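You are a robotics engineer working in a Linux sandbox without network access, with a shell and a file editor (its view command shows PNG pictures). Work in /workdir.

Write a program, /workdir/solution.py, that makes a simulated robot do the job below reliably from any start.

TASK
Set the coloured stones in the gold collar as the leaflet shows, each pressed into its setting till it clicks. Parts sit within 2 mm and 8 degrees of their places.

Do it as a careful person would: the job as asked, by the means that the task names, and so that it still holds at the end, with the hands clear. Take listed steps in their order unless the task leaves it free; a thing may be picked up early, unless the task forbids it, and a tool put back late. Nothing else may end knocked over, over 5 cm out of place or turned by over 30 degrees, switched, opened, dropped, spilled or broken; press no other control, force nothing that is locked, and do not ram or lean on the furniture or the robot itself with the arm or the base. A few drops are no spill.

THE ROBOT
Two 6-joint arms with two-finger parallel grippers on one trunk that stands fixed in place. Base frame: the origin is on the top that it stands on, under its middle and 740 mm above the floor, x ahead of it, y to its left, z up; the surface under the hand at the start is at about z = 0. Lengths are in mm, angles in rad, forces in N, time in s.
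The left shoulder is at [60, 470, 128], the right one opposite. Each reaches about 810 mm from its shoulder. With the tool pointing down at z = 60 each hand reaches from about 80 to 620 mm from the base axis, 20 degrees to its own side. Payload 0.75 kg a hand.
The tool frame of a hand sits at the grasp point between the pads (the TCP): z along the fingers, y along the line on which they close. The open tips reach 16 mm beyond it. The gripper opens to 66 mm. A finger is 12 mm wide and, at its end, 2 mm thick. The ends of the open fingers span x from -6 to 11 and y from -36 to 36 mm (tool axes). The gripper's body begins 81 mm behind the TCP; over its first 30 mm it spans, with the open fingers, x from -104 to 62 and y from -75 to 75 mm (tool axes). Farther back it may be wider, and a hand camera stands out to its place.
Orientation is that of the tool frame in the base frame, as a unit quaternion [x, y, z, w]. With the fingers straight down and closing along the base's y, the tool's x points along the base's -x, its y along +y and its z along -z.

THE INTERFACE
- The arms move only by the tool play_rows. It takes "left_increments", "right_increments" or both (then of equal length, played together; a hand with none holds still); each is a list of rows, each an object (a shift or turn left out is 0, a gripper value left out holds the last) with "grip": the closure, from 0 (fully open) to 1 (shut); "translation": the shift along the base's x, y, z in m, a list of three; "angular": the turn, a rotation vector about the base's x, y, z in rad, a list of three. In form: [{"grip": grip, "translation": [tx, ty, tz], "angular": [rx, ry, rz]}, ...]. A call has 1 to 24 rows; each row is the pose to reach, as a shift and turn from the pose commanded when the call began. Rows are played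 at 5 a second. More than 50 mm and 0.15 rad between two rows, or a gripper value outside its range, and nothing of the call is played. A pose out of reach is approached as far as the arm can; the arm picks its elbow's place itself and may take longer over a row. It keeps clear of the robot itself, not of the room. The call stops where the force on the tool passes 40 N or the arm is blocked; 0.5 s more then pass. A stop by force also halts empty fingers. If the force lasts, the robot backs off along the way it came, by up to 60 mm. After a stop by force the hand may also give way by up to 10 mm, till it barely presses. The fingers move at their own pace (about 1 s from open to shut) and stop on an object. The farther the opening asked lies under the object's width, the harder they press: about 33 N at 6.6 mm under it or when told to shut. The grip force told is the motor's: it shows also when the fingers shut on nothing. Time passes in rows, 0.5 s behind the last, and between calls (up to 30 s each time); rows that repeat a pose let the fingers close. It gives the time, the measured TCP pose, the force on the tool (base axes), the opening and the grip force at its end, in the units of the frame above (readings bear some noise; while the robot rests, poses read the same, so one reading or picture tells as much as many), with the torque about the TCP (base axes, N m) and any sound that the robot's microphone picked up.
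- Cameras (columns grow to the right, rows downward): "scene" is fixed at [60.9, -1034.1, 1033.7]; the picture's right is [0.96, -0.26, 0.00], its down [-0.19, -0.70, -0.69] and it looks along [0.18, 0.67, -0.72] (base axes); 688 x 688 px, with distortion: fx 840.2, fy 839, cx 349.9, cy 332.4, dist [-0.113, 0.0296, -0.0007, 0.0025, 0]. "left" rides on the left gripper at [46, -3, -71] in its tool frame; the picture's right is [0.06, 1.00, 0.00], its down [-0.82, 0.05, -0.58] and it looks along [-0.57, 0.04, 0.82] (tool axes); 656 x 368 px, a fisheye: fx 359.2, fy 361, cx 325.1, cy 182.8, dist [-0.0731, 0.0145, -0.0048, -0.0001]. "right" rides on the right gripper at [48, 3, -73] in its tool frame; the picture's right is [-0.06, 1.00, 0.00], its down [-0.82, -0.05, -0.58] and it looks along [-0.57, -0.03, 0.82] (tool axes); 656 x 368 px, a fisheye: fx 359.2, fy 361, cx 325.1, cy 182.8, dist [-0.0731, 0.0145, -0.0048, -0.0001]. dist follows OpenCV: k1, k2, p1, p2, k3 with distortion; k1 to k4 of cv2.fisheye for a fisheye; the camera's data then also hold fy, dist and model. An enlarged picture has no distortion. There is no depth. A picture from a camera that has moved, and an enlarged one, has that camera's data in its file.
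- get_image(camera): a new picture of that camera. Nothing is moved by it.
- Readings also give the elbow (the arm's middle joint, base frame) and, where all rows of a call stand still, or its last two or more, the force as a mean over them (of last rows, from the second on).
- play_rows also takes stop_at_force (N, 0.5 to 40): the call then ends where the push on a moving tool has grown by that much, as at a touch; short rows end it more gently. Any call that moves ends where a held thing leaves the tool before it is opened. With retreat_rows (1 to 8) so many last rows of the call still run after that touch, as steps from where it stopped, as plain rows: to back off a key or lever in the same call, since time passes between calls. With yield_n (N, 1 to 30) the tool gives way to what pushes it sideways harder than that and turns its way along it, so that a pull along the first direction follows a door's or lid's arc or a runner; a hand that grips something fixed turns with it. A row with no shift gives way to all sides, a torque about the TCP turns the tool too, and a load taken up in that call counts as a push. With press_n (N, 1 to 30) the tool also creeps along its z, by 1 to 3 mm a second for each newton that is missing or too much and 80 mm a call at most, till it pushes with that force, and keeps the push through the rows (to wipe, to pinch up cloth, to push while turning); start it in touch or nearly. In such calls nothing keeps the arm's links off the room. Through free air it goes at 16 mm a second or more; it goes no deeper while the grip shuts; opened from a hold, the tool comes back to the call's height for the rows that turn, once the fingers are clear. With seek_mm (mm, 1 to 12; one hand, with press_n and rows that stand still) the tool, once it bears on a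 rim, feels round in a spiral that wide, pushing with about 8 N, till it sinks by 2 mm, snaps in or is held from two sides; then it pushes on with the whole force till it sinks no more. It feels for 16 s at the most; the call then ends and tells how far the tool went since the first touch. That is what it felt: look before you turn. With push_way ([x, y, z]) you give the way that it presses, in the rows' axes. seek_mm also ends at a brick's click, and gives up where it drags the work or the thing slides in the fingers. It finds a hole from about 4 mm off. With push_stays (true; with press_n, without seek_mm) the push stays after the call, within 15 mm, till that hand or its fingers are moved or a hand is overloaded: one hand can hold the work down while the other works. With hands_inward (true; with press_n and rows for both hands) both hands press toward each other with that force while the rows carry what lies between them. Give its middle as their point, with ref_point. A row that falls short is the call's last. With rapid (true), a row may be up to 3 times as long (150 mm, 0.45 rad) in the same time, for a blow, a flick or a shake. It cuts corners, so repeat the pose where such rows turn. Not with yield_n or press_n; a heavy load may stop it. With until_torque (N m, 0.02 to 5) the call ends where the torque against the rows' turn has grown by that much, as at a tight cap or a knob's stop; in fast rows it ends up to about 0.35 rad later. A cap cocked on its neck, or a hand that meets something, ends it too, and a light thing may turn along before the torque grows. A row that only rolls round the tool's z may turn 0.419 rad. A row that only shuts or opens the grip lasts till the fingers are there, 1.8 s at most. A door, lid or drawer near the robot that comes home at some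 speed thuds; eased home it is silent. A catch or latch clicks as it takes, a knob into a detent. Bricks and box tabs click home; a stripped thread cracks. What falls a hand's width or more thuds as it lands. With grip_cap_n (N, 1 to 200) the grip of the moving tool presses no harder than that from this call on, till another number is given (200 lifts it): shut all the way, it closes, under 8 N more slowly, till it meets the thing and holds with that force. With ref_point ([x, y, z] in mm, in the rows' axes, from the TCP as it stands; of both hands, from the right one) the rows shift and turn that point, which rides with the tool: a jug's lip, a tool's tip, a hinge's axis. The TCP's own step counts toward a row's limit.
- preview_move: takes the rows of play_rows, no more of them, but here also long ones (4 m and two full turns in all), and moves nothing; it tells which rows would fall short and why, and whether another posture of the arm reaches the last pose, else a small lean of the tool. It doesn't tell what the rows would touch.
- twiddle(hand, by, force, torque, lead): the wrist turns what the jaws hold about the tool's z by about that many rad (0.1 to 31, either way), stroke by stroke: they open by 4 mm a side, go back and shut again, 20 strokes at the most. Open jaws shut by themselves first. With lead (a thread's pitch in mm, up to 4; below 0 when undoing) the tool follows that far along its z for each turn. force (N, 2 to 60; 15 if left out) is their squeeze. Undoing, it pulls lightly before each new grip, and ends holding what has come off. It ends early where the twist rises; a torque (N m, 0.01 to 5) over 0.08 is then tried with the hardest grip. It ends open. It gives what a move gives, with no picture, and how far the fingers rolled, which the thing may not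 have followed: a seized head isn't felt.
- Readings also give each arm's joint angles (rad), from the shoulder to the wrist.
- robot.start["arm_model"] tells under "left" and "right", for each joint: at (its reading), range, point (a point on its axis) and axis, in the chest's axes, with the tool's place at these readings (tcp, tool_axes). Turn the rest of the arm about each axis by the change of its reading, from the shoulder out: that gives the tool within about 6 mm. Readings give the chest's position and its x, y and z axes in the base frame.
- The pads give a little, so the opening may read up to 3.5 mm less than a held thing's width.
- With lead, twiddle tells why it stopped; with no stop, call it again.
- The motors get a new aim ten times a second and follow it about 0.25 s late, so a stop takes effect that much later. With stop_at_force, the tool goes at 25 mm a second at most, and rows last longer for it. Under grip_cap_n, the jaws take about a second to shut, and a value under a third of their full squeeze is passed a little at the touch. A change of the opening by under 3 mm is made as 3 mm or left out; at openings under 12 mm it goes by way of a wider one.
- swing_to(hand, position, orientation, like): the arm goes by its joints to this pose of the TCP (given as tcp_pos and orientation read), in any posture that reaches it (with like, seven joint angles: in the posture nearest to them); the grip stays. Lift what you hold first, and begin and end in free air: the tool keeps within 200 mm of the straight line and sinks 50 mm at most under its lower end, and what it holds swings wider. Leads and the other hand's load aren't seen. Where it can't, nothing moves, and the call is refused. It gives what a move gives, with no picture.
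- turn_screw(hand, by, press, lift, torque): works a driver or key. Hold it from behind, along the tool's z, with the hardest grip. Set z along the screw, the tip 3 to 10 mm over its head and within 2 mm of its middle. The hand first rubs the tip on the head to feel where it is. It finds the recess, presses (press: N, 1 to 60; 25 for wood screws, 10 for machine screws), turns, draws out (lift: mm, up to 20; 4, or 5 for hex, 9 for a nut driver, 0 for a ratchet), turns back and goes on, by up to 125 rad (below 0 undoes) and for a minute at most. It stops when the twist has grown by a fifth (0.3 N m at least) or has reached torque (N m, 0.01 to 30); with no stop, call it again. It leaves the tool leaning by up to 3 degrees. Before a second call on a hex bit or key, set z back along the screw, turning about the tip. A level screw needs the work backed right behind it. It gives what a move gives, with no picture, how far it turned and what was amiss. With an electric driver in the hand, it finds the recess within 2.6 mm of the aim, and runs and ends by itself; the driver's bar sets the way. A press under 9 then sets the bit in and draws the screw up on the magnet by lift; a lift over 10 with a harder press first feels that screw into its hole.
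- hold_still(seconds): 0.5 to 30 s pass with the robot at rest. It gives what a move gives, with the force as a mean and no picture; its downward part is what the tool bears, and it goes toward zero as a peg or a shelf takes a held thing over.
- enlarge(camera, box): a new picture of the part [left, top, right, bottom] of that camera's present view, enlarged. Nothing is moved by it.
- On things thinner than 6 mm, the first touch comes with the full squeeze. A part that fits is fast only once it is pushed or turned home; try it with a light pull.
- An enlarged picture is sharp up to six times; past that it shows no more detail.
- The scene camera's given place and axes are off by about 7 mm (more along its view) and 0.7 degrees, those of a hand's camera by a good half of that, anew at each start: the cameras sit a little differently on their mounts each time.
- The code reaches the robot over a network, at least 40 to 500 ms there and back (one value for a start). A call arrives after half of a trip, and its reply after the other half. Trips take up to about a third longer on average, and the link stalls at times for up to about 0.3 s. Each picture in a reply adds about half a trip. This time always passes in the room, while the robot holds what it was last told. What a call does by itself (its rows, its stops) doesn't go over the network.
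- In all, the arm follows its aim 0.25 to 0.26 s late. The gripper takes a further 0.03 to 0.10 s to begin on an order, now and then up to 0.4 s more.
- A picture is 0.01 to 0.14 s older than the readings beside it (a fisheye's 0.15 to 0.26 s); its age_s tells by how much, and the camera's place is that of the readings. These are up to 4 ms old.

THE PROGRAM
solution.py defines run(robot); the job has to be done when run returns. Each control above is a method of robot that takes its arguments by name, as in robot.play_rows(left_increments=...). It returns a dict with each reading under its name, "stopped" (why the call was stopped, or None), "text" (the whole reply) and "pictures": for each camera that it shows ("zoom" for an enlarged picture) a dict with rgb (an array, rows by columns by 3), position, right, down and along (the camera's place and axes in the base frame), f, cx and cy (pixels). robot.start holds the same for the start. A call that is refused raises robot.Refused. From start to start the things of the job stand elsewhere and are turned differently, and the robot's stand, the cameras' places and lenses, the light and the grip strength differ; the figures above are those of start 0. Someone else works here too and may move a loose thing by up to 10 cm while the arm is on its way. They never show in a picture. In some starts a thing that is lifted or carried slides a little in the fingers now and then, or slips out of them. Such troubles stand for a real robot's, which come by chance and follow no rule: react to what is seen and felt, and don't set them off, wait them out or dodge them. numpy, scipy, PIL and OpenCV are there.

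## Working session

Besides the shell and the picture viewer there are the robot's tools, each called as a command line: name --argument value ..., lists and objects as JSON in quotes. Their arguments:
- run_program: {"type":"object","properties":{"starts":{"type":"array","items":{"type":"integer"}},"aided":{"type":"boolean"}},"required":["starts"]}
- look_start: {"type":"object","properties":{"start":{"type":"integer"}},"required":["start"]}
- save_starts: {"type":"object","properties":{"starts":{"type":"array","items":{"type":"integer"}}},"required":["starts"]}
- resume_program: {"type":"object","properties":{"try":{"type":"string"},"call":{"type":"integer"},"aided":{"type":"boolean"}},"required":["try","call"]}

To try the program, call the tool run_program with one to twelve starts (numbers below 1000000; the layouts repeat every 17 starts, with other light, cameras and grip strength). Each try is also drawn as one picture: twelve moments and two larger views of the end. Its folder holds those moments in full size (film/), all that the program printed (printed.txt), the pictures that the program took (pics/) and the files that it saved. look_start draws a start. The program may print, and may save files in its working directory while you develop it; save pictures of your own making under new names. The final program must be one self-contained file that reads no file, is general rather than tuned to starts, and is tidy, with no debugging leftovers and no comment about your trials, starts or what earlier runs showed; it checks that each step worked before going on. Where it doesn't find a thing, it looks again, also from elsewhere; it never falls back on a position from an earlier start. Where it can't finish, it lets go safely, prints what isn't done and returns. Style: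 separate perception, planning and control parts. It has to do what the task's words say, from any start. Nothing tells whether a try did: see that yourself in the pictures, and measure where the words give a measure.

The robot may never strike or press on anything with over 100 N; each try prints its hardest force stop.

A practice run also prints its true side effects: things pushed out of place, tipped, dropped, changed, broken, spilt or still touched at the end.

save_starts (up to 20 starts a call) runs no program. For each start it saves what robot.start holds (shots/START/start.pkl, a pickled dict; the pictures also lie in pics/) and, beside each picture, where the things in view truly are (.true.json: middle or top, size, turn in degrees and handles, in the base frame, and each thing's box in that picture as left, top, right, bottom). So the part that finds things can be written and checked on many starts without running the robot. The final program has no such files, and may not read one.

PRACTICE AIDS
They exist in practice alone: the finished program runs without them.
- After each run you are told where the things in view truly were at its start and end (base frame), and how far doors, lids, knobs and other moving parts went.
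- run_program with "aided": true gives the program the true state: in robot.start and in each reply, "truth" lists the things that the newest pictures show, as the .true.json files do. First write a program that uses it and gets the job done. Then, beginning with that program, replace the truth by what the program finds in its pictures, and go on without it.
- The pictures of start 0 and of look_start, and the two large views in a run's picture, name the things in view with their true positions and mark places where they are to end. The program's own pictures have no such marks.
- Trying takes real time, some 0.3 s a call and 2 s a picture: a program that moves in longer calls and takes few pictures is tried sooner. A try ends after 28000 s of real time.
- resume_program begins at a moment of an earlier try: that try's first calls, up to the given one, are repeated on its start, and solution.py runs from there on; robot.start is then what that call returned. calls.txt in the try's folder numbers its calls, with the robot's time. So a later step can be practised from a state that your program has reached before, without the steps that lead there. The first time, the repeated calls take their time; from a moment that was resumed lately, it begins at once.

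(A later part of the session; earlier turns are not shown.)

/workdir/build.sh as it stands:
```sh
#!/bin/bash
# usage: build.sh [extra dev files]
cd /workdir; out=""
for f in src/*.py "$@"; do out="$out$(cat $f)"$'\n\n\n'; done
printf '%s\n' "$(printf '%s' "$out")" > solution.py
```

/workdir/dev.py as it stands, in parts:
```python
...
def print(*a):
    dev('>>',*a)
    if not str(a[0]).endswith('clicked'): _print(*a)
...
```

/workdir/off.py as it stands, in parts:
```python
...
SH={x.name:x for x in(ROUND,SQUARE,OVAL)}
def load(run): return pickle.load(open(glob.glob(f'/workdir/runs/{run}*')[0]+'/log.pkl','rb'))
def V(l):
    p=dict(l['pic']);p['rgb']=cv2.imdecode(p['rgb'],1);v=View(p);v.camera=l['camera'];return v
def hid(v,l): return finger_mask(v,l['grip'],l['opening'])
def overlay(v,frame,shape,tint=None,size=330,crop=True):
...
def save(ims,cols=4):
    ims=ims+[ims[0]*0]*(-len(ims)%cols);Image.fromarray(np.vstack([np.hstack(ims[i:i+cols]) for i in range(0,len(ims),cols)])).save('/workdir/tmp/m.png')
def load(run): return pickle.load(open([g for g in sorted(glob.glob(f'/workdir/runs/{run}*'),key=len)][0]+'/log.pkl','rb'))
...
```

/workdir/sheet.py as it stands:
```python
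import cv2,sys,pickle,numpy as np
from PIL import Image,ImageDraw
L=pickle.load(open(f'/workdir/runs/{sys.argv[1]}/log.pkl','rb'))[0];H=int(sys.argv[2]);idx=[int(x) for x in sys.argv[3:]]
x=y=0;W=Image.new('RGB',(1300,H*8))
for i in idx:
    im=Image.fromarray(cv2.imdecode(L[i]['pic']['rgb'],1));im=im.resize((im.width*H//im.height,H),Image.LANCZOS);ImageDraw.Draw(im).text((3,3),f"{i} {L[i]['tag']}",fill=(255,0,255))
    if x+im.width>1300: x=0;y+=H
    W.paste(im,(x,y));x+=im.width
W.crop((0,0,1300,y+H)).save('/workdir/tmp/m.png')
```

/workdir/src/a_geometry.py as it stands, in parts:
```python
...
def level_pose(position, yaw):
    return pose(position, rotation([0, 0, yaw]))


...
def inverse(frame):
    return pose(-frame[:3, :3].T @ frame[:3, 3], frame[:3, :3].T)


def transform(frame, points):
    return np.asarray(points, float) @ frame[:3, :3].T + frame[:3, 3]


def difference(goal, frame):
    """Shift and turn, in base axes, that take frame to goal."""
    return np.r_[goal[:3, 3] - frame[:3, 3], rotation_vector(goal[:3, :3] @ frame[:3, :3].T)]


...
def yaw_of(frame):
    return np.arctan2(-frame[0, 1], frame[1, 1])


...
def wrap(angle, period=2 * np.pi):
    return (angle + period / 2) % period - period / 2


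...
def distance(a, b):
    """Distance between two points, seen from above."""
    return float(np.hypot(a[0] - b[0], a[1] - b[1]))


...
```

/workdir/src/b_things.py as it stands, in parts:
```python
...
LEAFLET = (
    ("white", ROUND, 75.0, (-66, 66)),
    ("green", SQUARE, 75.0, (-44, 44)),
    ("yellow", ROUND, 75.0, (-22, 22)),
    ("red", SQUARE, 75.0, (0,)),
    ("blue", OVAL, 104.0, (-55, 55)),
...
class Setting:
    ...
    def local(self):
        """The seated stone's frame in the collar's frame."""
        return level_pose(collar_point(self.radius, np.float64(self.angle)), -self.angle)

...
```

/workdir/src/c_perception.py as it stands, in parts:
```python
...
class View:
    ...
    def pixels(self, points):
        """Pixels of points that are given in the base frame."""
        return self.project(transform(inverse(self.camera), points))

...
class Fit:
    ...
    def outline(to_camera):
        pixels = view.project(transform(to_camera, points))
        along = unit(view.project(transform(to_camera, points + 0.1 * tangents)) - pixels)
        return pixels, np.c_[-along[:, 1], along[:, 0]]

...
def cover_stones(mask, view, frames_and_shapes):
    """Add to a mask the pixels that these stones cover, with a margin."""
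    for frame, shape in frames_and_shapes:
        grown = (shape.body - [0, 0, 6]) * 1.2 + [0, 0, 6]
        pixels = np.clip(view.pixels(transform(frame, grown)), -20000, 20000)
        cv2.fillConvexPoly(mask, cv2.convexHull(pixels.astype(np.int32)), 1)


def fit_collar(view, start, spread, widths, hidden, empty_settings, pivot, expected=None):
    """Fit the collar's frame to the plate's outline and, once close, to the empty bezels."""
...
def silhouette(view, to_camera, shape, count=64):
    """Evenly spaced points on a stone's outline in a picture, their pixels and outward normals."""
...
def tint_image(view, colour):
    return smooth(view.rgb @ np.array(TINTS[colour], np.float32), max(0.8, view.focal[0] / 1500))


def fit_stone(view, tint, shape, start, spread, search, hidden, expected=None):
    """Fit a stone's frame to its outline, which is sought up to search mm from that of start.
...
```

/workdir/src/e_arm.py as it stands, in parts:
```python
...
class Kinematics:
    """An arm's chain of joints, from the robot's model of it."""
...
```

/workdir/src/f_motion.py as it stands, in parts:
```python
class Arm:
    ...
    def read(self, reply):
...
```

```bash
cd /workdir && ./build.sh && python tmp/t24.py 017_start4 017_start6 017_start7 017_start9 016_start1 016_start12; grep -c seek_mm ex*.py runs/*/solution.py | grep -v ':0'
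```

```text
017_start4
   12 white round  -66 est [0.48 0.08 1.73] true [-0.43  0.02  1.  ] tilt 1 gripz 3.6 gx -0.7
   17 white round  66 est [0.71 0.17 1.87] true [-0.21  0.97  1.  ] tilt 1 gripz 3.6 gx 0.9
   45 green square -44 est [ 0.62 -0.19  1.15] true [-0.38 -0.75  1.  ] tilt 0 gripz 4.7 gx -1.0
   60 green square 44 est [0.7  0.73 2.89] true [-0.51  0.89  3.  ] tilt 0 gripz 1.6 gx 1.1
   65 yellow round -22 est [ 0.52 -0.28  1.81] true [-0.08  0.24  1.  ] tilt 0 gripz 3.3 gx -2.0
   86 yellow round 22 est [ 0.69 -0.13  2.05] true [-0.15 -0.06  1.  ] tilt 0 gripz 2.7 gx -0.6
   91 red square s 0 est [ 0.46 -0.49  1.94] true [0.3 0.1 1. ] tilt 1 gripz 2.8 gx 2.2
   96 blue oval st -55 est [ 0.36 -0.09  1.77] true [-0.61 -0.37  1.  ] tilt 1 gripz 3.1 gx 1.5
   103 blue oval st 55 est [0.45 0.15 2.83] true [-0.2  1.3  2. ] tilt 1 gripz 1.7 gx 4.3
   110 teal oval st -33 est [ 0.22 -0.17  1.94] true [-0.54  0.04  1.  ] tilt 1 gripz 4.9 gx -0.5
   117 teal oval st 33 est [0.62 0.42 2.03] true [0.19 0.67 1.  ] tilt 0 gripz 4.4 gx 0.6
   122 red oval sto -11 est [ 0.24 -0.4   2.27] true [ 0.37 -0.13  1.  ] tilt 0 gripz 2.5 gx 1.3
   129 red oval sto 11 est [0.33 0.11 2.04] true [0.33 0.33 1.  ] tilt 0 gripz 4.2 gx -1.7
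insert 31 [ 0.77 -0.08  0.67] [0.32 0.43 0.46]
_lg 13 [ 0.64 -0.26  0.79] [0.4  0.43 0.36]
017_start6
   9 white round  -66 est [0.66 0.15 1.62] true [-0.43  0.02  1.  ] tilt 1 gripz 4.5 gx 2.9
   14 white round  66 est [0.82 0.35 2.19] true [-0.21  0.97  2.  ] tilt 1 gripz 2.2 gx 2.8
   27 green square -44 est [0.72 0.01 1.38] true [-0.38 -0.75  2.  ] tilt 1 gripz 3.0 gx -0.0
   34 green square 44 est [0.82 0.62 2.63] true [-0.51  0.89  3.  ] tilt 1 gripz 1.6 gx 2.3
   39 yellow round -22 est [ 0.53 -0.22  2.08] true [-0.08  0.24  2.  ] tilt 1 gripz 2.4 gx -1.2
   50 yellow round 22 est [0.73 0.15 2.32] true [-0.15 -0.06  2.  ] tilt 1 gripz 2.2 gx -0.8
   55 red square s 0 est [0.82 0.36 1.43] true [0.3 0.1 1. ] tilt 1 gripz 3.0 gx 2.8
   60 blue oval st -55 est [0.37 0.12 1.93] true [-0.61 -0.37  1.  ] tilt 1 gripz 4.1 gx 3.7
   67 blue oval st 55 est [0.63 0.27 2.26] true [-0.2  1.3  1. ] tilt 1 gripz 2.1 gx 3.6
   74 teal oval st -33 est [ 0.26 -0.15  1.97] true [-0.54  0.04  1.  ] tilt 1 gripz 3.3 gx 0.3
   90 teal oval st 33 est [0.48 0.31 1.93] true [0.19 0.67 1.  ] tilt 0 gripz 2.9 gx -0.6
   95 red oval sto -11 est [0.32 0.29 2.09] true [-0.61  0.06  1.  ] tilt 1 gripz 3.1 gx 0.6
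   116 red oval sto 11 est [0.39 0.02 2.24] true [0.33 0.33 1.  ] tilt 1 gripz 2.3 gx 0.6
insert 24 [ 0.74 -0.04  0.9 ] [0.5  0.44 0.43]
_lg 13 [ 0.8  -0.09  0.54] [0.34 0.47 0.58]
017_start7
   10 white round  -66 est [ 0.8  -0.23  2.41] true [-0.02 -0.89  2.  ] tilt 0 gripz 2.9 gx 0.7
   15 white round  -66 est [ 2.76 -1.02 10.86] true [-0.02 -0.89  0.  ] tilt 1 gripz 3.5 gx 0.4
   336 green square -44 est [ 0.69 -0.12  1.92] true [-0.38 -0.75  2.  ] tilt 1 gripz 2.8 gx -0.0
   345 green square 44 est [-1.    0.52  2.77] true [-1.93  0.92  3.  ] tilt 0 gripz 4.8 gx -0.2
   350 yellow round -22 est [-0.11 -0.34  1.7 ] true [-0.08  0.24  1.  ] tilt 1 gripz 3.2 gx -0.7
   357 yellow round 22 est [1.07 0.01 1.99] true [-0.15 -0.06  2.  ] tilt 0 gripz 2.9 gx -1.3
   362 red square s 0 est [ 0.98 -0.16  2.96] true [0.3 0.1 3. ] tilt 0 gripz 2.0 gx -0.6
   367 blue oval st -55 est [0.25 0.21 2.32] true [-0.61 -0.37  1.  ] tilt 2 gripz 2.5 gx 4.8
   376 blue oval st 55 est [0.02 0.2  2.78] true [-0.77  0.48  2.  ] tilt 1 gripz 1.9 gx 2.5
   383 teal oval st -33 est [ 0.25 -0.25  2.39] true [-0.54  0.04  1.  ] tilt 1 gripz 2.4 gx -0.6
   390 teal oval st 33 est [ 0.65 -0.16  2.7 ] true [0.19 0.67 2.  ] tilt 1 gripz 2.1 gx 0.0
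   395 red oval sto -11 est [ 0.38 -0.12  2.45] true [ 0.37 -0.13  1.  ] tilt 0 gripz 2.6 gx -0.0
   405 red oval sto 11 est [ 0.51 -0.38  1.21] true [0.33 0.33 1.  ] tilt 1 gripz 4.1 gx -1.7
insert 15 [0.86 0.15 1.86] [0.47 0.51 4.46]
_lg 13 [ 0.81 -0.12  1.34] [0.68 0.47 2.8 ]
017_start9
   9 white round  -66 est [0.68 0.08 1.68] true [-0.43  0.02  1.  ] tilt 1 gripz 3.2 gx -1.3
   14 white round  66 est [ 0.92 -0.47  1.71] true [ 0.3  -0.35  1.  ] tilt 1 gripz 2.9 gx 3.9
   26 green square -44 est [ 0.54 -0.23  1.18] true [-0.38 -0.75  1.  ] tilt 1 gripz 4.7 gx 2.1
   33 green square 44 est [ 0.85 -0.36  0.98] true [0.18 0.17 1.  ] tilt 0 gripz 4.6 gx 2.5
   38 yellow round -22 est [ 0.53 -0.3   1.64] true [-0.08  0.24  1.  ] tilt 1 gripz 3.2 gx 0.5
   45 yellow round 22 est [0.64 0.03 1.44] true [-0.15 -0.06  1.  ] tilt 0 gripz 4.7 gx 0.6
   50 red square s 0 est [0.85 0.22 1.42] true [0.3 0.1 1. ] tilt 0 gripz 3.4 gx -1.1
   55 blue oval st -55 est [0.05 0.39 2.61] true [-0.61 -0.37  1.  ] tilt 1 gripz 1.8 gx 0.6
   62 blue oval st 55 est [0.55 0.28 1.75] true [-0.2  1.3  1. ] tilt 1 gripz 2.7 gx 1.9
   77 teal oval st -33 est [0.76 0.19 3.33] true [0.84 0.34 3.  ] tilt 2 gripz 1.0 gx -0.6
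   98 teal oval st 33 est [0.37 0.09 1.75] true [0.19 0.67 1.  ] tilt 0 gripz 3.6 gx -0.4
   105 red oval sto -11 est [0.52 0.42 2.05] true [0.56 0.85 1.  ] tilt 1 gripz 2.7 gx 1.1
   112 red oval sto 11 est [0.25 0.09 2.1 ] true [0.33 0.33 1.  ] tilt 0 gripz 4.5 gx 2.4
insert 23 [ 0.62 -0.02  0.96] [0.44 0.46 0.45]
_lg 13 [ 0.51 -0.16  0.67] [0.38 0.46 0.41]
016_start1
   10 white round  -66 est [0.68 0.21 1.42] true [-0.43  0.02  1.  ] tilt 1 gripz 3.6 gx 2.3
   15 white round  66 est [ 1.41 -0.54  1.93] true [ 0.3  -0.35  1.  ] tilt 1 gripz 2.8 gx 1.4
   27 green square -44 est [0.85 0.16 0.81] true [ 0.32 -0.03  1.  ] tilt 1 gripz 3.7 gx 0.8
   34 green square 44 est [-0.01 -1.56  2.04] true [-1.26 -1.21  2.  ] tilt 1 gripz 2.4 gx 3.6
   39 yellow round -22 est [ 0.81 -0.14  1.45] true [-0.08  0.24  1.  ] tilt 0 gripz 3.7 gx -0.0
   46 yellow round 22 est [ 0.99 -0.28  1.27] true [-0.15 -0.06  1.  ] tilt 0 gripz 3.4 gx 0.4
   51 red square s 0 est [ 0.91 -0.61  2.  ] true [ 0.3 -0.9  2. ] tilt 1 gripz 2.8 gx -0.1
   56 blue oval st -55 est [0.41 0.38 2.15] true [-0.61 -0.37  1.  ] tilt 1 gripz 2.2 gx 0.2
   73 blue oval st 55 est [ 1.08 -0.41  2.04] true [ 0.05 -0.09  1.  ] tilt 0 gripz 2.2 gx 0.7
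   80 teal oval st -33 est [0.57 0.15 1.58] true [ 0.3 -0.5  1. ] tilt 1 gripz 4.2 gx 0.6
   87 teal oval st 33 est [ 0.69 -0.43  1.77] true [-0.11 -0.72  1.  ] tilt 0 gripz 2.9 gx -0.2
   92 red oval sto -11 est [0.43 0.35 1.85] true [ 0.37 -0.13  1.  ] tilt 1 gripz 3.5 gx 1.9
   99 red oval sto 11 est [ 0.6  -0.32  1.81] true [0.33 0.33 1.  ] tilt 1 gripz 4.9 gx 3.0
insert 13 [ 0.82 -0.16  0.63] [0.4  0.43 0.39]
_lg 13 [0.78 0.06 0.55] [0.38 0.42 0.41]
016_start12
   11 white round  -66 est [0.27 0.26 1.89] true [-91.78 -40.65   1.  ] tilt 4 gripz 2.4 gx 2.5
   16 white round  66 est [ 0.94 -0.4   1.62] true [ 91.66 -41.02   1.  ] tilt 1 gripz 3.6 gx 3.5
   26 green square -44 est [ 0.55 -0.11  1.11] true [-69.15 -71.96   1.  ] tilt 1 gripz 3.4 gx 1.2
   31 green square 44 est [ 0.88 -0.5   0.89] true [ 69.65 -71.76   1.  ] tilt 0 gripz 5.7 gx 3.7
   38 yellow round -22 est [ 0.47 -0.19  1.58] true [-37.54 -92.48   1.  ] tilt 1 gripz 5.8 gx 0.8
   95 yellow round 22 est [ 0.46 -0.32  1.7 ] true [ 37.31 -92.77   1.  ] tilt 1 gripz 2.8 gx 4.9
   100 red square s 0 est [ 0.52 -0.56  1.29] true [  0.3 -99.9   1. ] tilt 1 gripz 3.1 gx 3.7
   105 blue oval st -55 est [0.28 0.37 1.58] true [-81.7  -57.15   1.  ] tilt 2 gripz 2.7 gx 5.5
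   110 blue oval st 55 est [ 0.83 -0.62  1.62] true [ 81.96 -57.45   1.  ] tilt 1 gripz 5.0 gx 2.9
   115 teal oval st -33 est [ 0.19 -0.    1.76] true [-55.01 -83.82   1.  ] tilt 1 gripz 4.9 gx 2.7
   120 teal oval st 33 est [ 0.54 -0.43  1.7 ] true [ 54.36 -84.58   1.  ] tilt 1 gripz 5.6 gx 2.6
   127 red oval sto -11 est [ 0.28 -0.23  1.9 ] true [-18.71 -98.29   1.  ] tilt 1 gripz 3.5 gx 1.3
   132 red oval sto 11 est [ 0.29 -0.39  1.86] true [  27.05 -137.1     0.  ] tilt 0 gripz 2.5 gx 3.4
insert 15 [ 8.86 77.33  1.99] [62.44 26.16  5.34]
_lg 13 [-0.15 78.91  0.65] [61.65 25.58  0.45]
```

```bash
cd /workdir && for s in 4 6 7 9; do echo start $s; awk '/picked/{p=$0; getline; while($0 !~ /  load|lowered|picked|>>/) getline; if($0 ~ /  load/) print p, $0}' runs/017_start$s/dev.txt | sed 's/stone//; s/call [0-9]*//; s/picked//' | cut -c1-120; done; grep -B8 -A3 "does not sit well" runs/017_start[67]/dev.txt | cut -c23-170
```

```text
start 4
   white round  [ 0.26 -0.    3.89] 14.5    load [ 0.94 -0.03  0.24] [-0.01  0.    0.02] 31 0.86
   white round  [1.15 0.   3.98] 14.5    load [0.22 0.   0.35] [0.01 0.   0.1 ] 30 0.79
   green square  [-0.48  0.    1.55] 14.5    load [ 0.23 -0.07 -0.08] [-0.   -0.   -0.13] 32 1.0
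   green square  [-0.36  0.    5.35] 14.5    load [ 0.61 -0.01  0.65] [ 0.   -0.   -0.12] 34 1.0
   green square  [ 1.23 -0.    1.82] 14.5    load [ 0.13 -0.01  0.11] [-0.   -0.   -0.22] 35 1.0
   yellow round  [-0.89 -0.    3.53] 14.3    load [ 1.08 -0.1   0.28] [-0.    0.   -0.06] 34 1.0
   yellow round  [0.87 0.   1.57] 14.5    load [ 0.3  -0.    0.29] [ 0.    0.   -0.01] 34 1.0
   yellow round  [-0.63 -0.    3.55] 14.5    load [-0.08 -0.01  0.9 ] [0.   0.   0.24] 36 1.0
   red square  [ 3.84 -0.    3.37] 14.5    load [ 1.68 -0.01  0.57] [-0.   -0.    0.25] 38 1.0
   blue oval  [ 3.21 -0.    3.61] 16.4    load [ 1.72 -0.08  0.54] [-0.    0.    0.64] 37 0.93
   blue oval  [ 4.26 -0.    2.62] 16.6    load [-0.02 -0.03  0.91] [-0.   -0.   -0.41] 39 0.89
   teal oval  [ 0.17 -0.    5.34] 16.4    load [ 0.71 -0.14  0.41] [ 0.   -0.01  0.08] 38 0.95
   teal oval  [0.31 0.   5.1 ] 16.4    load [-0.3   0.06  0.73] [ 0.   -0.01  0.15] 38 0.93
   red oval  [ 1.15 -0.    3.36] 16.4    load [-0.16 -0.1   0.89] [-0.   -0.01  0.22] 38 0.95
   red oval  [-0.17 -0.    4.7 ] 16.4    load [ 1.51 -0.09  0.46] [ 0.   -0.01  0.3 ] 35 0.92
start 6
   white round  [2.97 0.   5.04] 14.5    load [ 0.03 -0.2   0.5 ] [-0.01  0.    0.09] 41 0.95
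   white round  [3.45 0.   2.51] 14.5    load [ 0.67 -0.19  0.27] [ 0.  -0.   0.1] 31 0.79
   green square  [-0.19  0.    3.5 ] 14.5    load [-0.18 -0.18  0.51] [-0.   -0.    0.03] 33 0.97
   green square  [2.97 0.   2.31] 14.5    load [ 0.7 -0.2  0.7] [ 0.  -0.  -0.1] 37 1.0
   yellow round  [-1.16 -0.    2.77] 14.5    load [ 0.01 -0.18  0.38] [-0.    0.    0.16] 35 1.0
   yellow round  [-0.64  0.    2.12] 14.5    load [ 0.23 -0.17  0.74] [0.  0.  0.1] 34 1.0
   red square  [4.64 0.   3.62] 14.5    load [ 1.88 -0.21  0.58] [-0.01 -0.    0.24] 38 1.0
   blue oval  [ 4.29 -0.    4.5 ] 16.5    load [ 0.61 -0.27  0.41] [-0.    0.    0.21] 37 0.84
   blue oval  [3.13 0.   3.12] 16.5    load [-0.49 -0.18  1.02] [ 0.   -0.01 -0.06] 39 0.93
   teal oval  [0.1  0.   4.12] 16.5    load [-0.19 -0.23  0.83] [ 0.   -0.02 -0.24] 37 0.95
   teal oval  [-0.33 -0.    2.31] 16.5    load [ 0.57 -0.19  1.18] [ 0.   -0.02  0.29] 34 0.94
   teal oval  [-0.29 -0.    3.66] 16.5    load [ 0.28 -0.24  0.73] [ 0.   -0.02 -0.24] 35 0.92
   red oval  [ 0.74 -0.    4.06] 16.5    load [ 0.18 -0.22  0.92] [ 0.   -0.02 -0.17] 39 1.0
   red oval  [1.53 0.   1.86] 16.5    load [ 0.82 -0.18  0.94] [ 0.   -0.02 -0.56] 38 1.0
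   red oval  [ 0.38 -0.    3.1 ] 16.5    load [-0.21 -0.25  0.8 ] [ 0.   -0.02 -0.25] 38 0.97
start 7
   white round  [ 0.21 -0.    3.51] 14.4    load [-0.51 -0.03  0.63] [-0.    0.    0.01] 29 0.83
   white round  [ 0.07 -0.    3.44] 14.4    load [-0.38 -0.1  -0.06] [-0.   -0.    0.08] 29 0.81
   green square  [-0.4  -0.    3.02] 14.4    load [-0.37 -0.06  0.2 ] [-0.   -0.    0.11] 34 1.0
   green square  [ 0.86 -0.    4.95] 14.4    load [ 0.69 -0.04  0.16] [ 0.   -0.   -0.02] 36 1.0
   yellow round  [-0.55 -0.    3.42] 14.4    load [ 0.18 -0.11  0.18] [ 0.   -0.    0.05] 34 0.97
   yellow round  [-0.49 -0.    3.05] 14.4    load [0.78 0.04 0.1 ] [-0.    0.   -0.19] 34 1.0
   red square  [ 0.47 -0.    2.39] 14.4    load [ 1.06 -0.03  0.34] [ 0.   -0.   -0.03] 32 1.0
   blue oval  [ 4.2  -0.    3.04] 16.3    load [-0.63 -0.09  0.53] [0.01 0.02 1.37] 38 0.84
   blue oval  [3.58 0.   2.68] 16.6    load [ 1.03 -0.01  0.8 ] [ 0.01 -0.01  0.44] 40 0.95
   teal oval  [-0.31 -0.    2.92] 16.3    load [ 0.33 -0.03  0.49] [0.02 0.02 3.23] 36 0.95
   teal oval  [-0.37 -0.    2.44] 16.6    load [-0.38 -0.06  0.35] [ 0.   -0.02  0.07] 36 0.95
   red oval  [1.25 0.   3.18] 16.3    load [1.28 0.06 0.62] [ 0.   -0.01  0.42] 38 1.0
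   red oval  [ 2.32 -0.    1.39] 16.6    load [ 0.65 -0.84  0.14] [0.01 0.   2.12] 11 0.27
   red oval  [-1.27 -0.    4.6 ] 16.3    load [ 0.47 -0.11  0.54] [ 0.   -0.02 -0.25] 36 0.97
start 9
   white round  [-1.11  0.    3.42] 14.5    load [ 0.14 -0.36  0.21] [-0.   -0.   -0.09] 21 0.6
   white round  [3.1  0.   3.17] 14.5    load [-0.79 -0.36  0.31] [ 0.02 -0.    0.2 ] 38 0.88
   green square  [1.75 0.   4.96] 14.3    load [-0.38 -0.41  0.27] [-0.    0.    0.22] 39 1.0
   green square  [2.   0.   4.77] 14.3    load [-0.46 -0.39  0.17] [0.   0.   0.12] 39 1.0
   yellow round  [0.51 0.   3.23] 14.3    load [-0.02 -0.45  0.04] [0.01 0.   0.12] 35 1.0
   yellow round  [ 0.58 -0.    4.73] 14.3    load [-0.02 -0.44  0.08] [ 0.01 -0.    0.  ] 37 1.0
   red square  [-0.9   0.    3.37] 14.3    load [ 0.19 -0.35 -0.02] [-0.   -0.    0.31] 32 1.0
   blue oval  [ 0.27 -0.    2.36] 16.5    load [-0.37 -0.4   0.58] [ 0.   -0.01  0.86] 37 0.95
   blue oval  [0.99 0.   3.07] 16.5    load [-0.95 -0.44  0.35] [-0.   -0.01  0.41] 38 0.93
   teal oval  [-0.66 -0.    1.33] 16.5    load [-0.22 -0.38  0.58] [-0.   -0.02 -0.83] 35 0.97
   teal oval  [ 0.74 -0.    1.24] 16.5    load [ 0.26 -0.39  0.57] [ 0.   -0.01 -0.88] 35 0.92
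   teal oval  [-0.82 -0.    4.61] 16.5    load [-0.39 -0.44  0.98] [ 0.01 -0.02 -0.7 ] 36 0.92
   red oval  [1.04 0.   2.96] 16.5    load [-0.1  -0.45  0.25] [-0.   -0.01 -1.19] 40 0.98
   red oval  [1.2  0.   4.84] 16.5    load [-1.17 -0.39  0.29] [ 0.   -0.01 -0.  ] 43 1.0
t-  load [0.   0.01 0.01] [ 0.   -0.01  0.23] 32 0.89
t- [84] call 551 right insert ('teal oval stone', [229.0, -15.0, 46.0], -123.0, 0)
t-  collar [ 0.09  0.11 -0.03  0.08  0.18 -0.  ] 207 0.85
t-  lined [-0.09  0.21  0.  ] call 554
t-  lowered 9.9 [ 1.17 -0.13  3.61] 5.4 insert
t->> teal oval stone at +33 degrees: the stone met the bezel's rim
t- [85] call 558 right measure_load ('teal oval stone', [282.0, -49.0, 46.0], -136.0, 1)
t-  load [-0.07  0.82  0.34] [-0.01 -0.02 -3.67] 16 0.41
t:>> teal oval stone at +33 degrees: the stone does not sit well in the fingers
t-  lowered 8.0 [-45.11  25.32  -1.8 ] 7.5 put_down
t- [86] call 569 right sight_stone ('teal oval stone', [204.0, 34.0, 24.0], -136.0, 0)
t-  rec teal [202.  43.  24.] ('oval', array([202.6,  43.1,  17.6]), 133, 0.0)

t-   TEXT 1253 ['stops so far: 1, the hardest at 41 N']
t-  move off [-2.59 -2.7  -2.57 -0.82  0.79 -0.29] pick
t-   TEXT 1254 ['stops so far: 1, the hardest at 41 N']
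t-  picked red oval stone [ 2.32 -0.    1.39] 16.6 call 1254
t-   TEXT 1255 ['stops so far: 1, the hardest at 41 N']
t-   TEXT 1256 ['stops so far: 1, the hardest at 41 N']
t- [400] call 1257 right measure_load ('red oval stone', [275.0, -63.0, 47.0], 93.0, 1)
t-  load [ 0.65 -0.84  0.14] [0.01 0.   2.12] 11 0.27
t:>> red oval stone at +11 degrees: the stone does not sit well in the fingers
t-   TEXT 1259 ['stops so far: 1, the hardest at 41 N']
t-   TEXT 1260 ['stops so far: 1, the hardest at 41 N']
t-   TEXT 1261 ['stops so far: 1, the hardest at 41 N']
```

```bash
cd /workdir && cat > tmp/t25.py <<'EOF'
exec(open('/workdir/off.py').read())
ims=[]
for run,idx in(('017_start6',(83,85)),('017_start7',(400,)),('017_start9',(7,))):
    L,M=load(run)
    for i in idx:
        l=L[i];v=V(l);sh=SH[l['load'][1]];f=l['grip']@l['load'][2];t=tint_image(v,l['load'][0])
        ims.append(overlay(v,f,sh,size=320))
        for yaw in(-.3,-.15,0,.15,.3):
            r=fit_stone(v,t,sh,f@level_pose((0,0,0),yaw),[2,2,2,.004,.004,.1],2.5,hid(v,l));print(run,i,yaw,r.matched,round(r.share,2),difference(inverse(f)@r.frame,np.eye(4))*[1,1,1,57,57,57])
save(ims)
print(Kinematics(pickle.load(open('shots/0/start.pkl','rb')),'right').points)
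EOF
python tmp/t25.py; grep -n -B22 -A8 "no click was heard" runs/017_start7/dev.txt | cut -c1-200
```

```text
017_start6 83 -0.3 9 0.25 [ -0.05  -1.22   0.08   0.     0.   -15.93]
017_start6 83 -0.15 32 0.86 [ 0.03 -0.04 -0.03  0.02 -0.02 -0.57]
017_start6 83 0 32 0.89 [ 0.    0.01  0.01  0.   -0.01  0.23]
017_start6 83 0.15 31 0.86 [ 0.03  0.05 -0.07 -0.02 -0.01  0.82]
017_start6 83 0.3 4 0.11 [ 0.12 -0.13  0.5  -0.   -0.   16.44]
017_start6 85 -0.3 34 0.89 [  0.04  -0.    -0.27   0.     0.   -13.34]
017_start6 85 -0.15 33 0.87 [  0.06   0.03  -0.3   -0.01  -0.03 -12.94]
017_start6 85 0 16 0.41 [-0.07  0.82  0.34 -0.01 -0.02 -3.65]
017_start6 85 0.15 7 0.15 [-0.14 -1.53 -0.1  -0.   -0.01  7.07]
017_start6 85 0.3 2 0.05 [ 0.08 -0.16  0.3  -0.   -0.   16.47]
017_start7 400 -0.3 4 0.1 [  0.41  -1.14  -0.67   0.     0.   -16.69]
017_start7 400 -0.15 6 0.15 [ 0.07 -1.15  0.65  0.01  0.   -6.92]
017_start7 400 0 11 0.27 [ 0.65 -0.84  0.14  0.01  0.    2.1 ]
017_start7 400 0.15 37 0.95 [ 0.53 -0.03  0.    0.03 -0.   13.15]
017_start7 400 0.3 40 1.0 [ 0.51  0.01  0.06 -0.02 -0.02 13.75]
017_start9 7 -0.3 22 0.63 [  0.14  -0.37   0.2    0.    -0.   -17.12]
017_start9 7 -0.15 22 0.63 [ 0.16 -0.36  0.15  0.   -0.   -8.48]
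017_start9 7 0 21 0.6 [ 0.14 -0.36  0.21 -0.   -0.   -0.09]
017_start9 7 0.15 22 0.63 [ 0.14 -0.36  0.21  0.   -0.    8.54]
017_start9 7 0.3 21 0.6 [ 0.18 -0.37  0.11  0.   -0.   17.13]
[[  60.  -470.2   80. ]
 [  60.  -470.2  128. ]
 [  39.7 -471.9  433.2]
 [ 238.4 -455.   448.2]
 [ 337.7 -446.6  455.7]
 [ 337.  -446.8  351. ]]
1012- [387] call 1140 right sight_stone ('teal oval stone', [206.0, 32.0, 24.0], -22.0, 0)
1013-  rec teal [219.  26.  24.] ('oval', array([219.1,  26.9,  18. ]), 67, 0.0)
1014-  picked teal oval stone [-0.37 -0.    2.44] 16.6 call 1142
1015- [388] call 1145 right measure_load ('teal oval stone', [280.0, -47.0, 46.0], -123.0, 1)
1016-  load [-0.38 -0.06  0.35] [ 0.   -0.02  0.07] 36 0.95
1017- [389] call 1147 right insert ('teal oval stone', [225.0, -13.0, 48.0], -123.0, 1)
1018-  collar [ 0.23 -0.05  0.03 -0.06  0.04 -0.07] 199 0.9
1019-  lined [0.01 0.1  0.  ] call 1151
1020-  lowered 9.9 [ 1.79 -0.24  2.72] 7.0 insert
1021-    push 8 25.8 False
1022- [390] call 1154 right _lg ('teal oval stone', [228.0, -13.0, 29.0], -113.0, 1)
1023-  BIAS oval [ 0.65 -0.16  2.7 ]
1024-  lined [-0.56  0.15  0.  ] call 1159
1025-  lowered 7.0 [ 0.87  0.59 14.68] 8.1 press_home
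1026-    push 14 35.7 False
1027-    push 18 35.7 False
1028-    push 19 35.7 False
1029-    push 24 35.7 False
1030-    push 25 35.7 False
1031-    push 32 35.7 False
1032-    push 35 35.7 False
1033-    push 11 35.7 False
1034:>> teal oval stone at +33 degrees: no click was heard
1035-  lined [-0.45 -0.09  0.  ] call 1173
1036-  lowered 7.5 [ 0.36  0.7  14.39] 10.3 press_home
1037-    push 13 35.4 False
1038-    push 21 35.4 False
1039-    push 18 35.4 False
1040-    push 23 35.4 False
1041-    push 27 35.4 False
1042-    push 33 35.4 False
```

View /workdir/tmp/m.png

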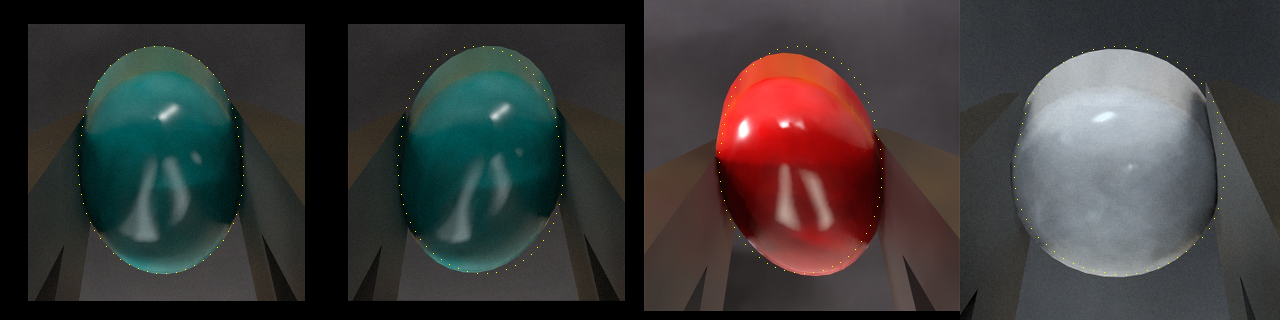

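```bash
cd /workdir && cat > tmp/t26.py <<'EOF'
exec(open('/workdir/off.py').read())
for run in sys.argv[1:]:
    L,M=load(run);prev=None;n=0
    for i,l in enumerate(L):
        if not l['load']: prev=None;continue
        f=l['grip']@l['load'][2];T=[t for t in l['truth'] if t['name']==f"{l['load'][0]} {l['load'][1]} stone"]
        if not T: continue
        t=min(T,key=lambda t:distance(t['centre'],f[:3,3]));rel=wrap(t['yaw']-np.degrees(yaw_of(l['grip'])),360)
        p=transform(inverse(l['grip']),t['centre'])
        if prev is None and l['load'][1]!='round':
            r0=wrap(rel-90,180 if l['load'][1]=='oval' else 90)
            if abs(r0)>4: print(run,i,l['tag'],t['name'],'first rel',round(r0))
        if prev and (abs(wrap(rel-prev[0],360))>2.5 or np.abs(p-prev[1]).max()>2.2 or t['tilt']>3): print(run,i,l['tag'],t['name'],round(wrap(rel-prev[0],360)),p-prev[1],t['tilt'])
        prev=(rel,p);n+=1
    print(run,n)
EOF
python tmp/t26.py 017_start4 017_start6 017_start7 017_start9 016_start1 016_start12;  sed -n 1043,1056p runs/017_start7/dev.txt | cut -c1-200
```

```text
017_start4 10 measure_load white round stone 1 [ 1.59 -2.69 -0.31] 1
017_start4 109 insert teal oval stone 0 [-0.23  2.3   0.58] 1
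017_start4 128 insert red oval stone 0 [-0.51  2.98 -0.4 ] 0
017_start4 75
017_start6 85 measure_load teal oval stone -13 [0.1  0.93 0.84] 1
017_start6 106 measure_load red oval stone -7 [0.3  0.99 0.32] 1
017_start6 62
017_start7 14 insert white round stone 152 [ 0.65 -1.42 17.38] 0
017_start7 15 _lg white round stone -5 [ 0.83  1.9  -7.78] 1
017_start7 349 insert yellow round stone -6 [-0.87 -0.81 -0.59] 1
017_start7 381 measure_load teal oval stone first rel 4
017_start7 390 _lg teal oval stone 10 [-0.24  0.62 -0.76] 1
017_start7 400 measure_load red oval stone first rel 15
017_start7 44
017_start9 59
016_start1 39
016_start12 11 _lg white round stone 0 [0.13 0.81 0.41] 4
016_start12 36 measure_load yellow round stone -3 [0.34 0.55 2.02] 0
016_start12 113 measure_load teal oval stone first rel 7
016_start12 114 insert teal oval stone 0 [2.35 0.74 0.65] 0
016_start12 131 insert red oval stone 23 [ -7.34 -38.86  21.24] 0
016_start12 132 _lg red oval stone 0 [ -1.38   0.07 -20.14] 0
016_start12 43
    push 34 35.4 False
   TEXT 1182 ['stops so far: 1, the hardest at 41 N', 'stopped in row 2 (right hand): the force on the tool passed its limit at 41 N (the readings are from after the stop); the commanded pose is now t
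>> teal oval stone at +33 degrees: the right arm was stopped: stopped in row 2 (right hand): the force on the tool passed its limit at 41 N (the readings are from after the stop); the commanded pose i
   TEXT 1183 ['stops so far: 1, the hardest at 41 N']
   TEXT 1184 ['stops so far: 1, the hardest at 41 N']
   TEXT 1185 ['stops so far: 1, the hardest at 41 N']
   TEXT 1186 ['stops so far: 1, the hardest at 41 N']
  lined [-0.43  0.12  0.  ] call 1186
   TEXT 1187 ['stops so far: 1, the hardest at 41 N']
  lowered 7.3 [ 0.27  0.06 14.41] 6.9 press_home
   TEXT 1188 ['stops so far: 1, the hardest at 41 N']
    push 15 35.3 False
   TEXT 1189 ['stops so far: 1, the hardest at 41 N']
    push 15 35.2 False
```

```bash
cd /workdir && python sheet.py 017_start4 368 2 16 65 129 && cp tmp/m.png tmp/m2.png && grep -n "survey" runs/017_start7/dev.txt | sed -n 8,30p | cut -c1-60 | tr '\n' ';'
```

```text
74: [22] call 94 right survey ;79: [23] call 97 right survey ;80: [24] call 98 right survey ;89: [25] call 99 right survey ;92: [26] call 103 left survey ;93: [27] call 104 left survey ;95: [28] call 107 left survey ;96: [29] call 108 left survey ;104: [30] call 109 left survey ;105: [31] call 113 right survey ;106: [32] call 114 right survey ;107: [33] call 117 right survey ;108: [34] call 118 right survey ;110: [35] call 119 right survey ;111: [36] call 120 right survey ;112: [37] call 121 right survey ;113: [38] call 126 left survey ;114: [39] call 127 left survey ;115: [40] call 133 right survey ;116: [41] call 134 right survey ;120: [42] call 135 right survey ;121: [43] call 136 right survey ;123: [44] call 141 right survey ;
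```

View /workdir/tmp/m2.png

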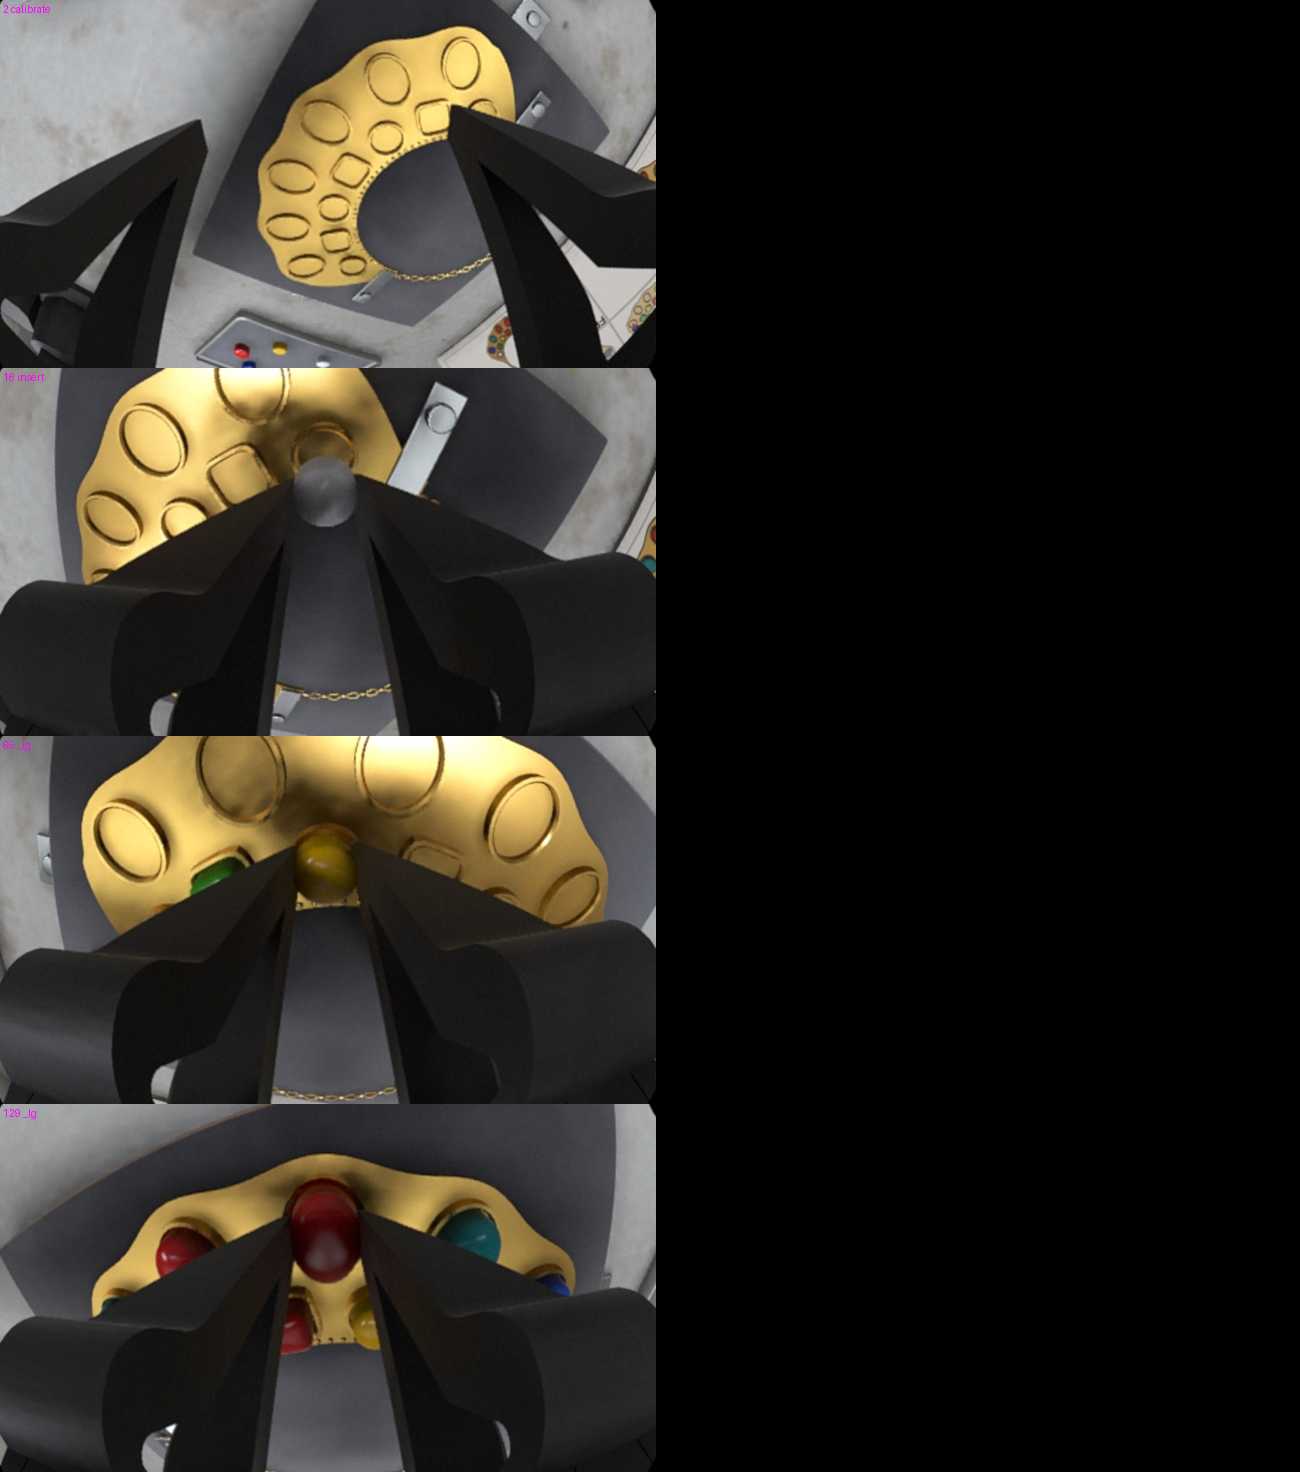

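```bash
cd /workdir && cat > tmp/t27.py <<'EOF'
exec(open('/workdir/off.py').read())
S=[Setting(c,sh,r,np.radians(a)) for c,sh,r,an in LEAFLET for a in an]
PE,BE=plate_edges,bezel_edges;none=lambda *a:[np.zeros((0,3))]*3
R={};ims=[]
for run in sys.argv[1:]:
    L,M=load(run)
    for i,l in enumerate(L):
        if l['tag'] not in('insert','_lg') or not l['load']: continue
        v=V(l);h=hid(v,l);f=l['grip']@l['load'][2];sh=SH[l['load'][1]]
        st=min(S,key=lambda s:distance((l['collar']@s.local)[:3,3],f[:3,3]))
        if l['tag']=='insert' and l['load'][0] in('green','blue','teal'):
            r=fit_stone(v,tint_image(v,l['load'][0]),sh,f,[1,1,.05,.004,.004,.02],1,h);R.setdefault('stone',[]).append(transform(inverse(f),r.frame[:3,3]))
        cover_stones(h,v,[(l['collar']@s.local,s.shape) for s,fl in zip(S,l['filled']) if fl]+[(f,sh)])
        E=[s for s,fl in zip(S,l['filled']) if not fl]
        c=fit_collar(v,l['collar'],[2,2,2,.01,.01,.01],(12,8,4,3,2),h,E,st.local[:3,3]).frame
        c2=fit_collar(v,c,[2,2,2,.01,.01,.01],(4,3,2),h,[],st.local[:3,3]).frame
        R.setdefault('outline only',[]).append(transform(inverse(c@st.local),(c2@st.local)[:3,3]))
        if l['tag']=='insert' and len(ims)<4 and i%3==0:
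            ring=st.shape.outline(40,.9);P=v.pixels(transform(c@st.local,np.c_[ring,np.full(40,4.)]));k=7;m=P.mean(0)
            im=cv2.warpAffine(v.rgb.astype(np.uint8),np.array([[k,0,320-k*m[0]],[0,k,240-k*m[1]]]),(640,480),flags=cv2.INTER_CUBIC)
            for p in P: cv2.circle(im,tuple(((p-m)*k+[320,240]).round().astype(int)),1,(0,255,255),-1)
            for p in silhouette(v,inverse(v.camera)@f,sh)[1]: cv2.circle(im,tuple(((p-m)*k+[320,240]).round().astype(int)),1,(255,0,255),-1)
            ims.append(im)
for k,x in R.items(): print(k,len(x),np.median(x,0),np.std(x,0))
save(ims,2)
EOF
python tmp/t27.py 017_start4 017_start9
```

```text
outline only 80 [0.02 0.02 0.1 ] [0.06 0.08 0.08]
stone 33 [-0.13 -0.09 -0.  ] [0.1  0.08 0.  ]
```

View /workdir/tmp/m.png

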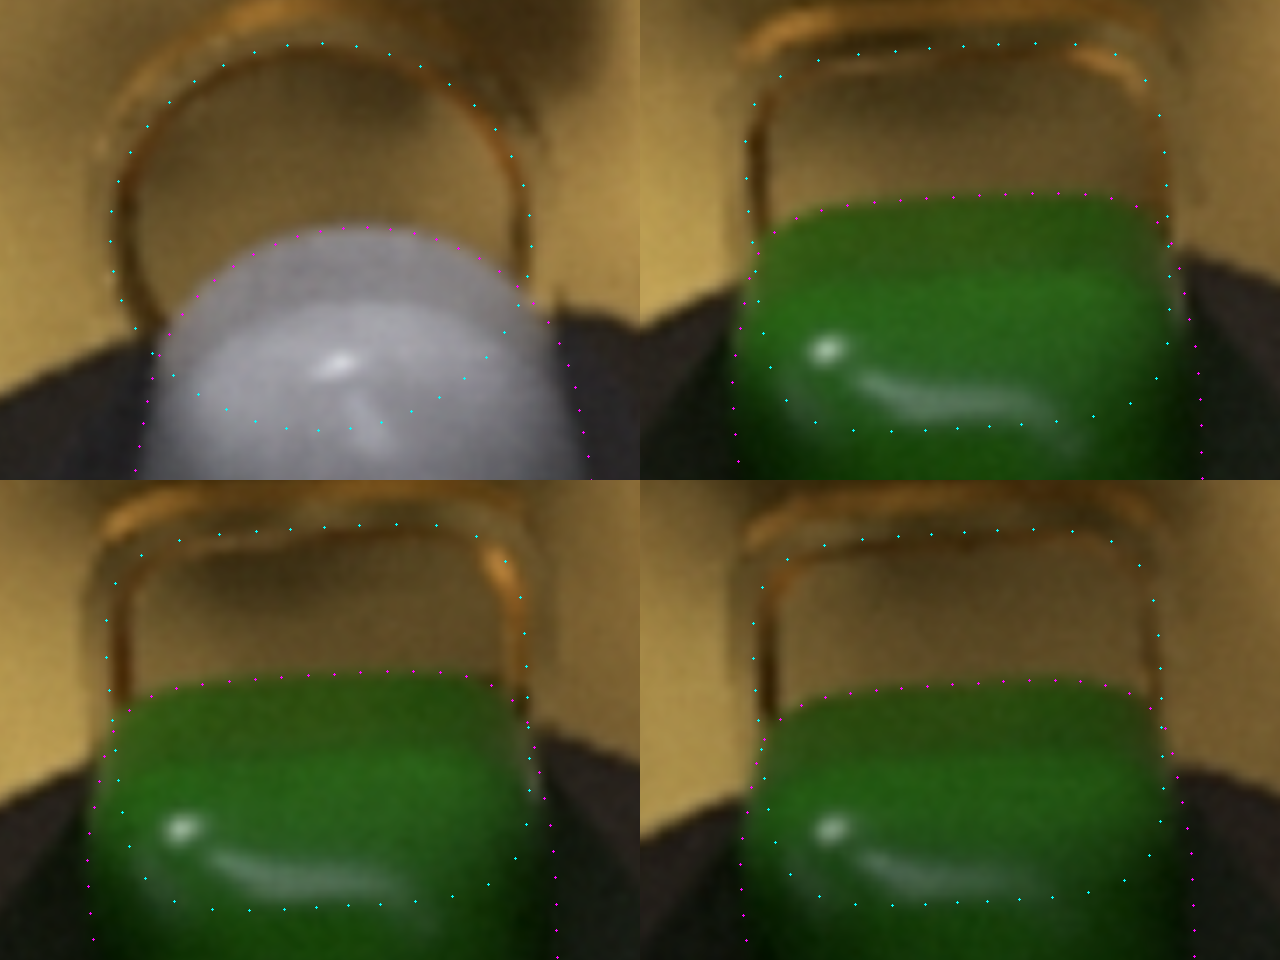

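```bash
cd /workdir && cp -r src bak/src_03 && for s in 016_start1 016_start12 017_start4 017_start6 017_start7 017_start9; do grep -E "push .* True" -B1 runs/$s/dev.txt | grep -B1 True | awk '/TEXT/{next} /push/{printf "%s ",$2}'; echo; done; grep -h "press_home" runs/017*/dev.txt | grep lowered | awk -F'[][]' '{split($2,a," "); printf "%s ",a[3]}'; grep -c . runs/017_start4/calls.txt; grep -h -m3 -A0 "heard" runs/017_start4/dev.txt
```

```text
21 8 15 8 13 9 14 5 19 8 18 8 18 10 21 9 18 12 23 10 20 8 24 9 20 5 
16 9 18 13 14 10 21 6 16 9 17 7 13 10 26 16 21 4 22 10 21 10 18 9 28 12 
20 10 21 5 22 7 15 11 23 8 23 11 23 5 21 11 22 10 22 13 13 10 17 9 20 5 
19 11 24 4 25 8 20 5 14 9 19 7 20 8 23 9 16 7 13 13 12 12 24 8 18 6 
20 13 12 21 5 19 9 23 7 26 7 23 12 14 9 18 10 20 7 27 7 26 7 
29 13 25 2 12 8 16 6 19 15 20 4 14 8 17 9 24 9 20 11 19 5 14 14 18 7 
14.71 14.58 14.67 14.47 14.6 14.59 14.61 14.69 14.3 14.51 14.66 14.66 14.58 14.82 14.22 14.6 14.35 14.38 14.32 14.39 14.69 14.14 14.49 13.8 14.58 14.3 15.68 14.97 14.74 14.68 14.46 14.52 15.08 14.29 14.7 14.68 14.39 14.41 14.52 14.51 13.73 14.03 13.73 13.71 13.94 13.97 13.82 13.77 13.89 13.77 13.78 13.73 13.85 901
   TEXT 71 ['heard: snap']
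--
   TEXT 103 ['heard: snap']
--
   TEXT 286 ['heard: snap']
```

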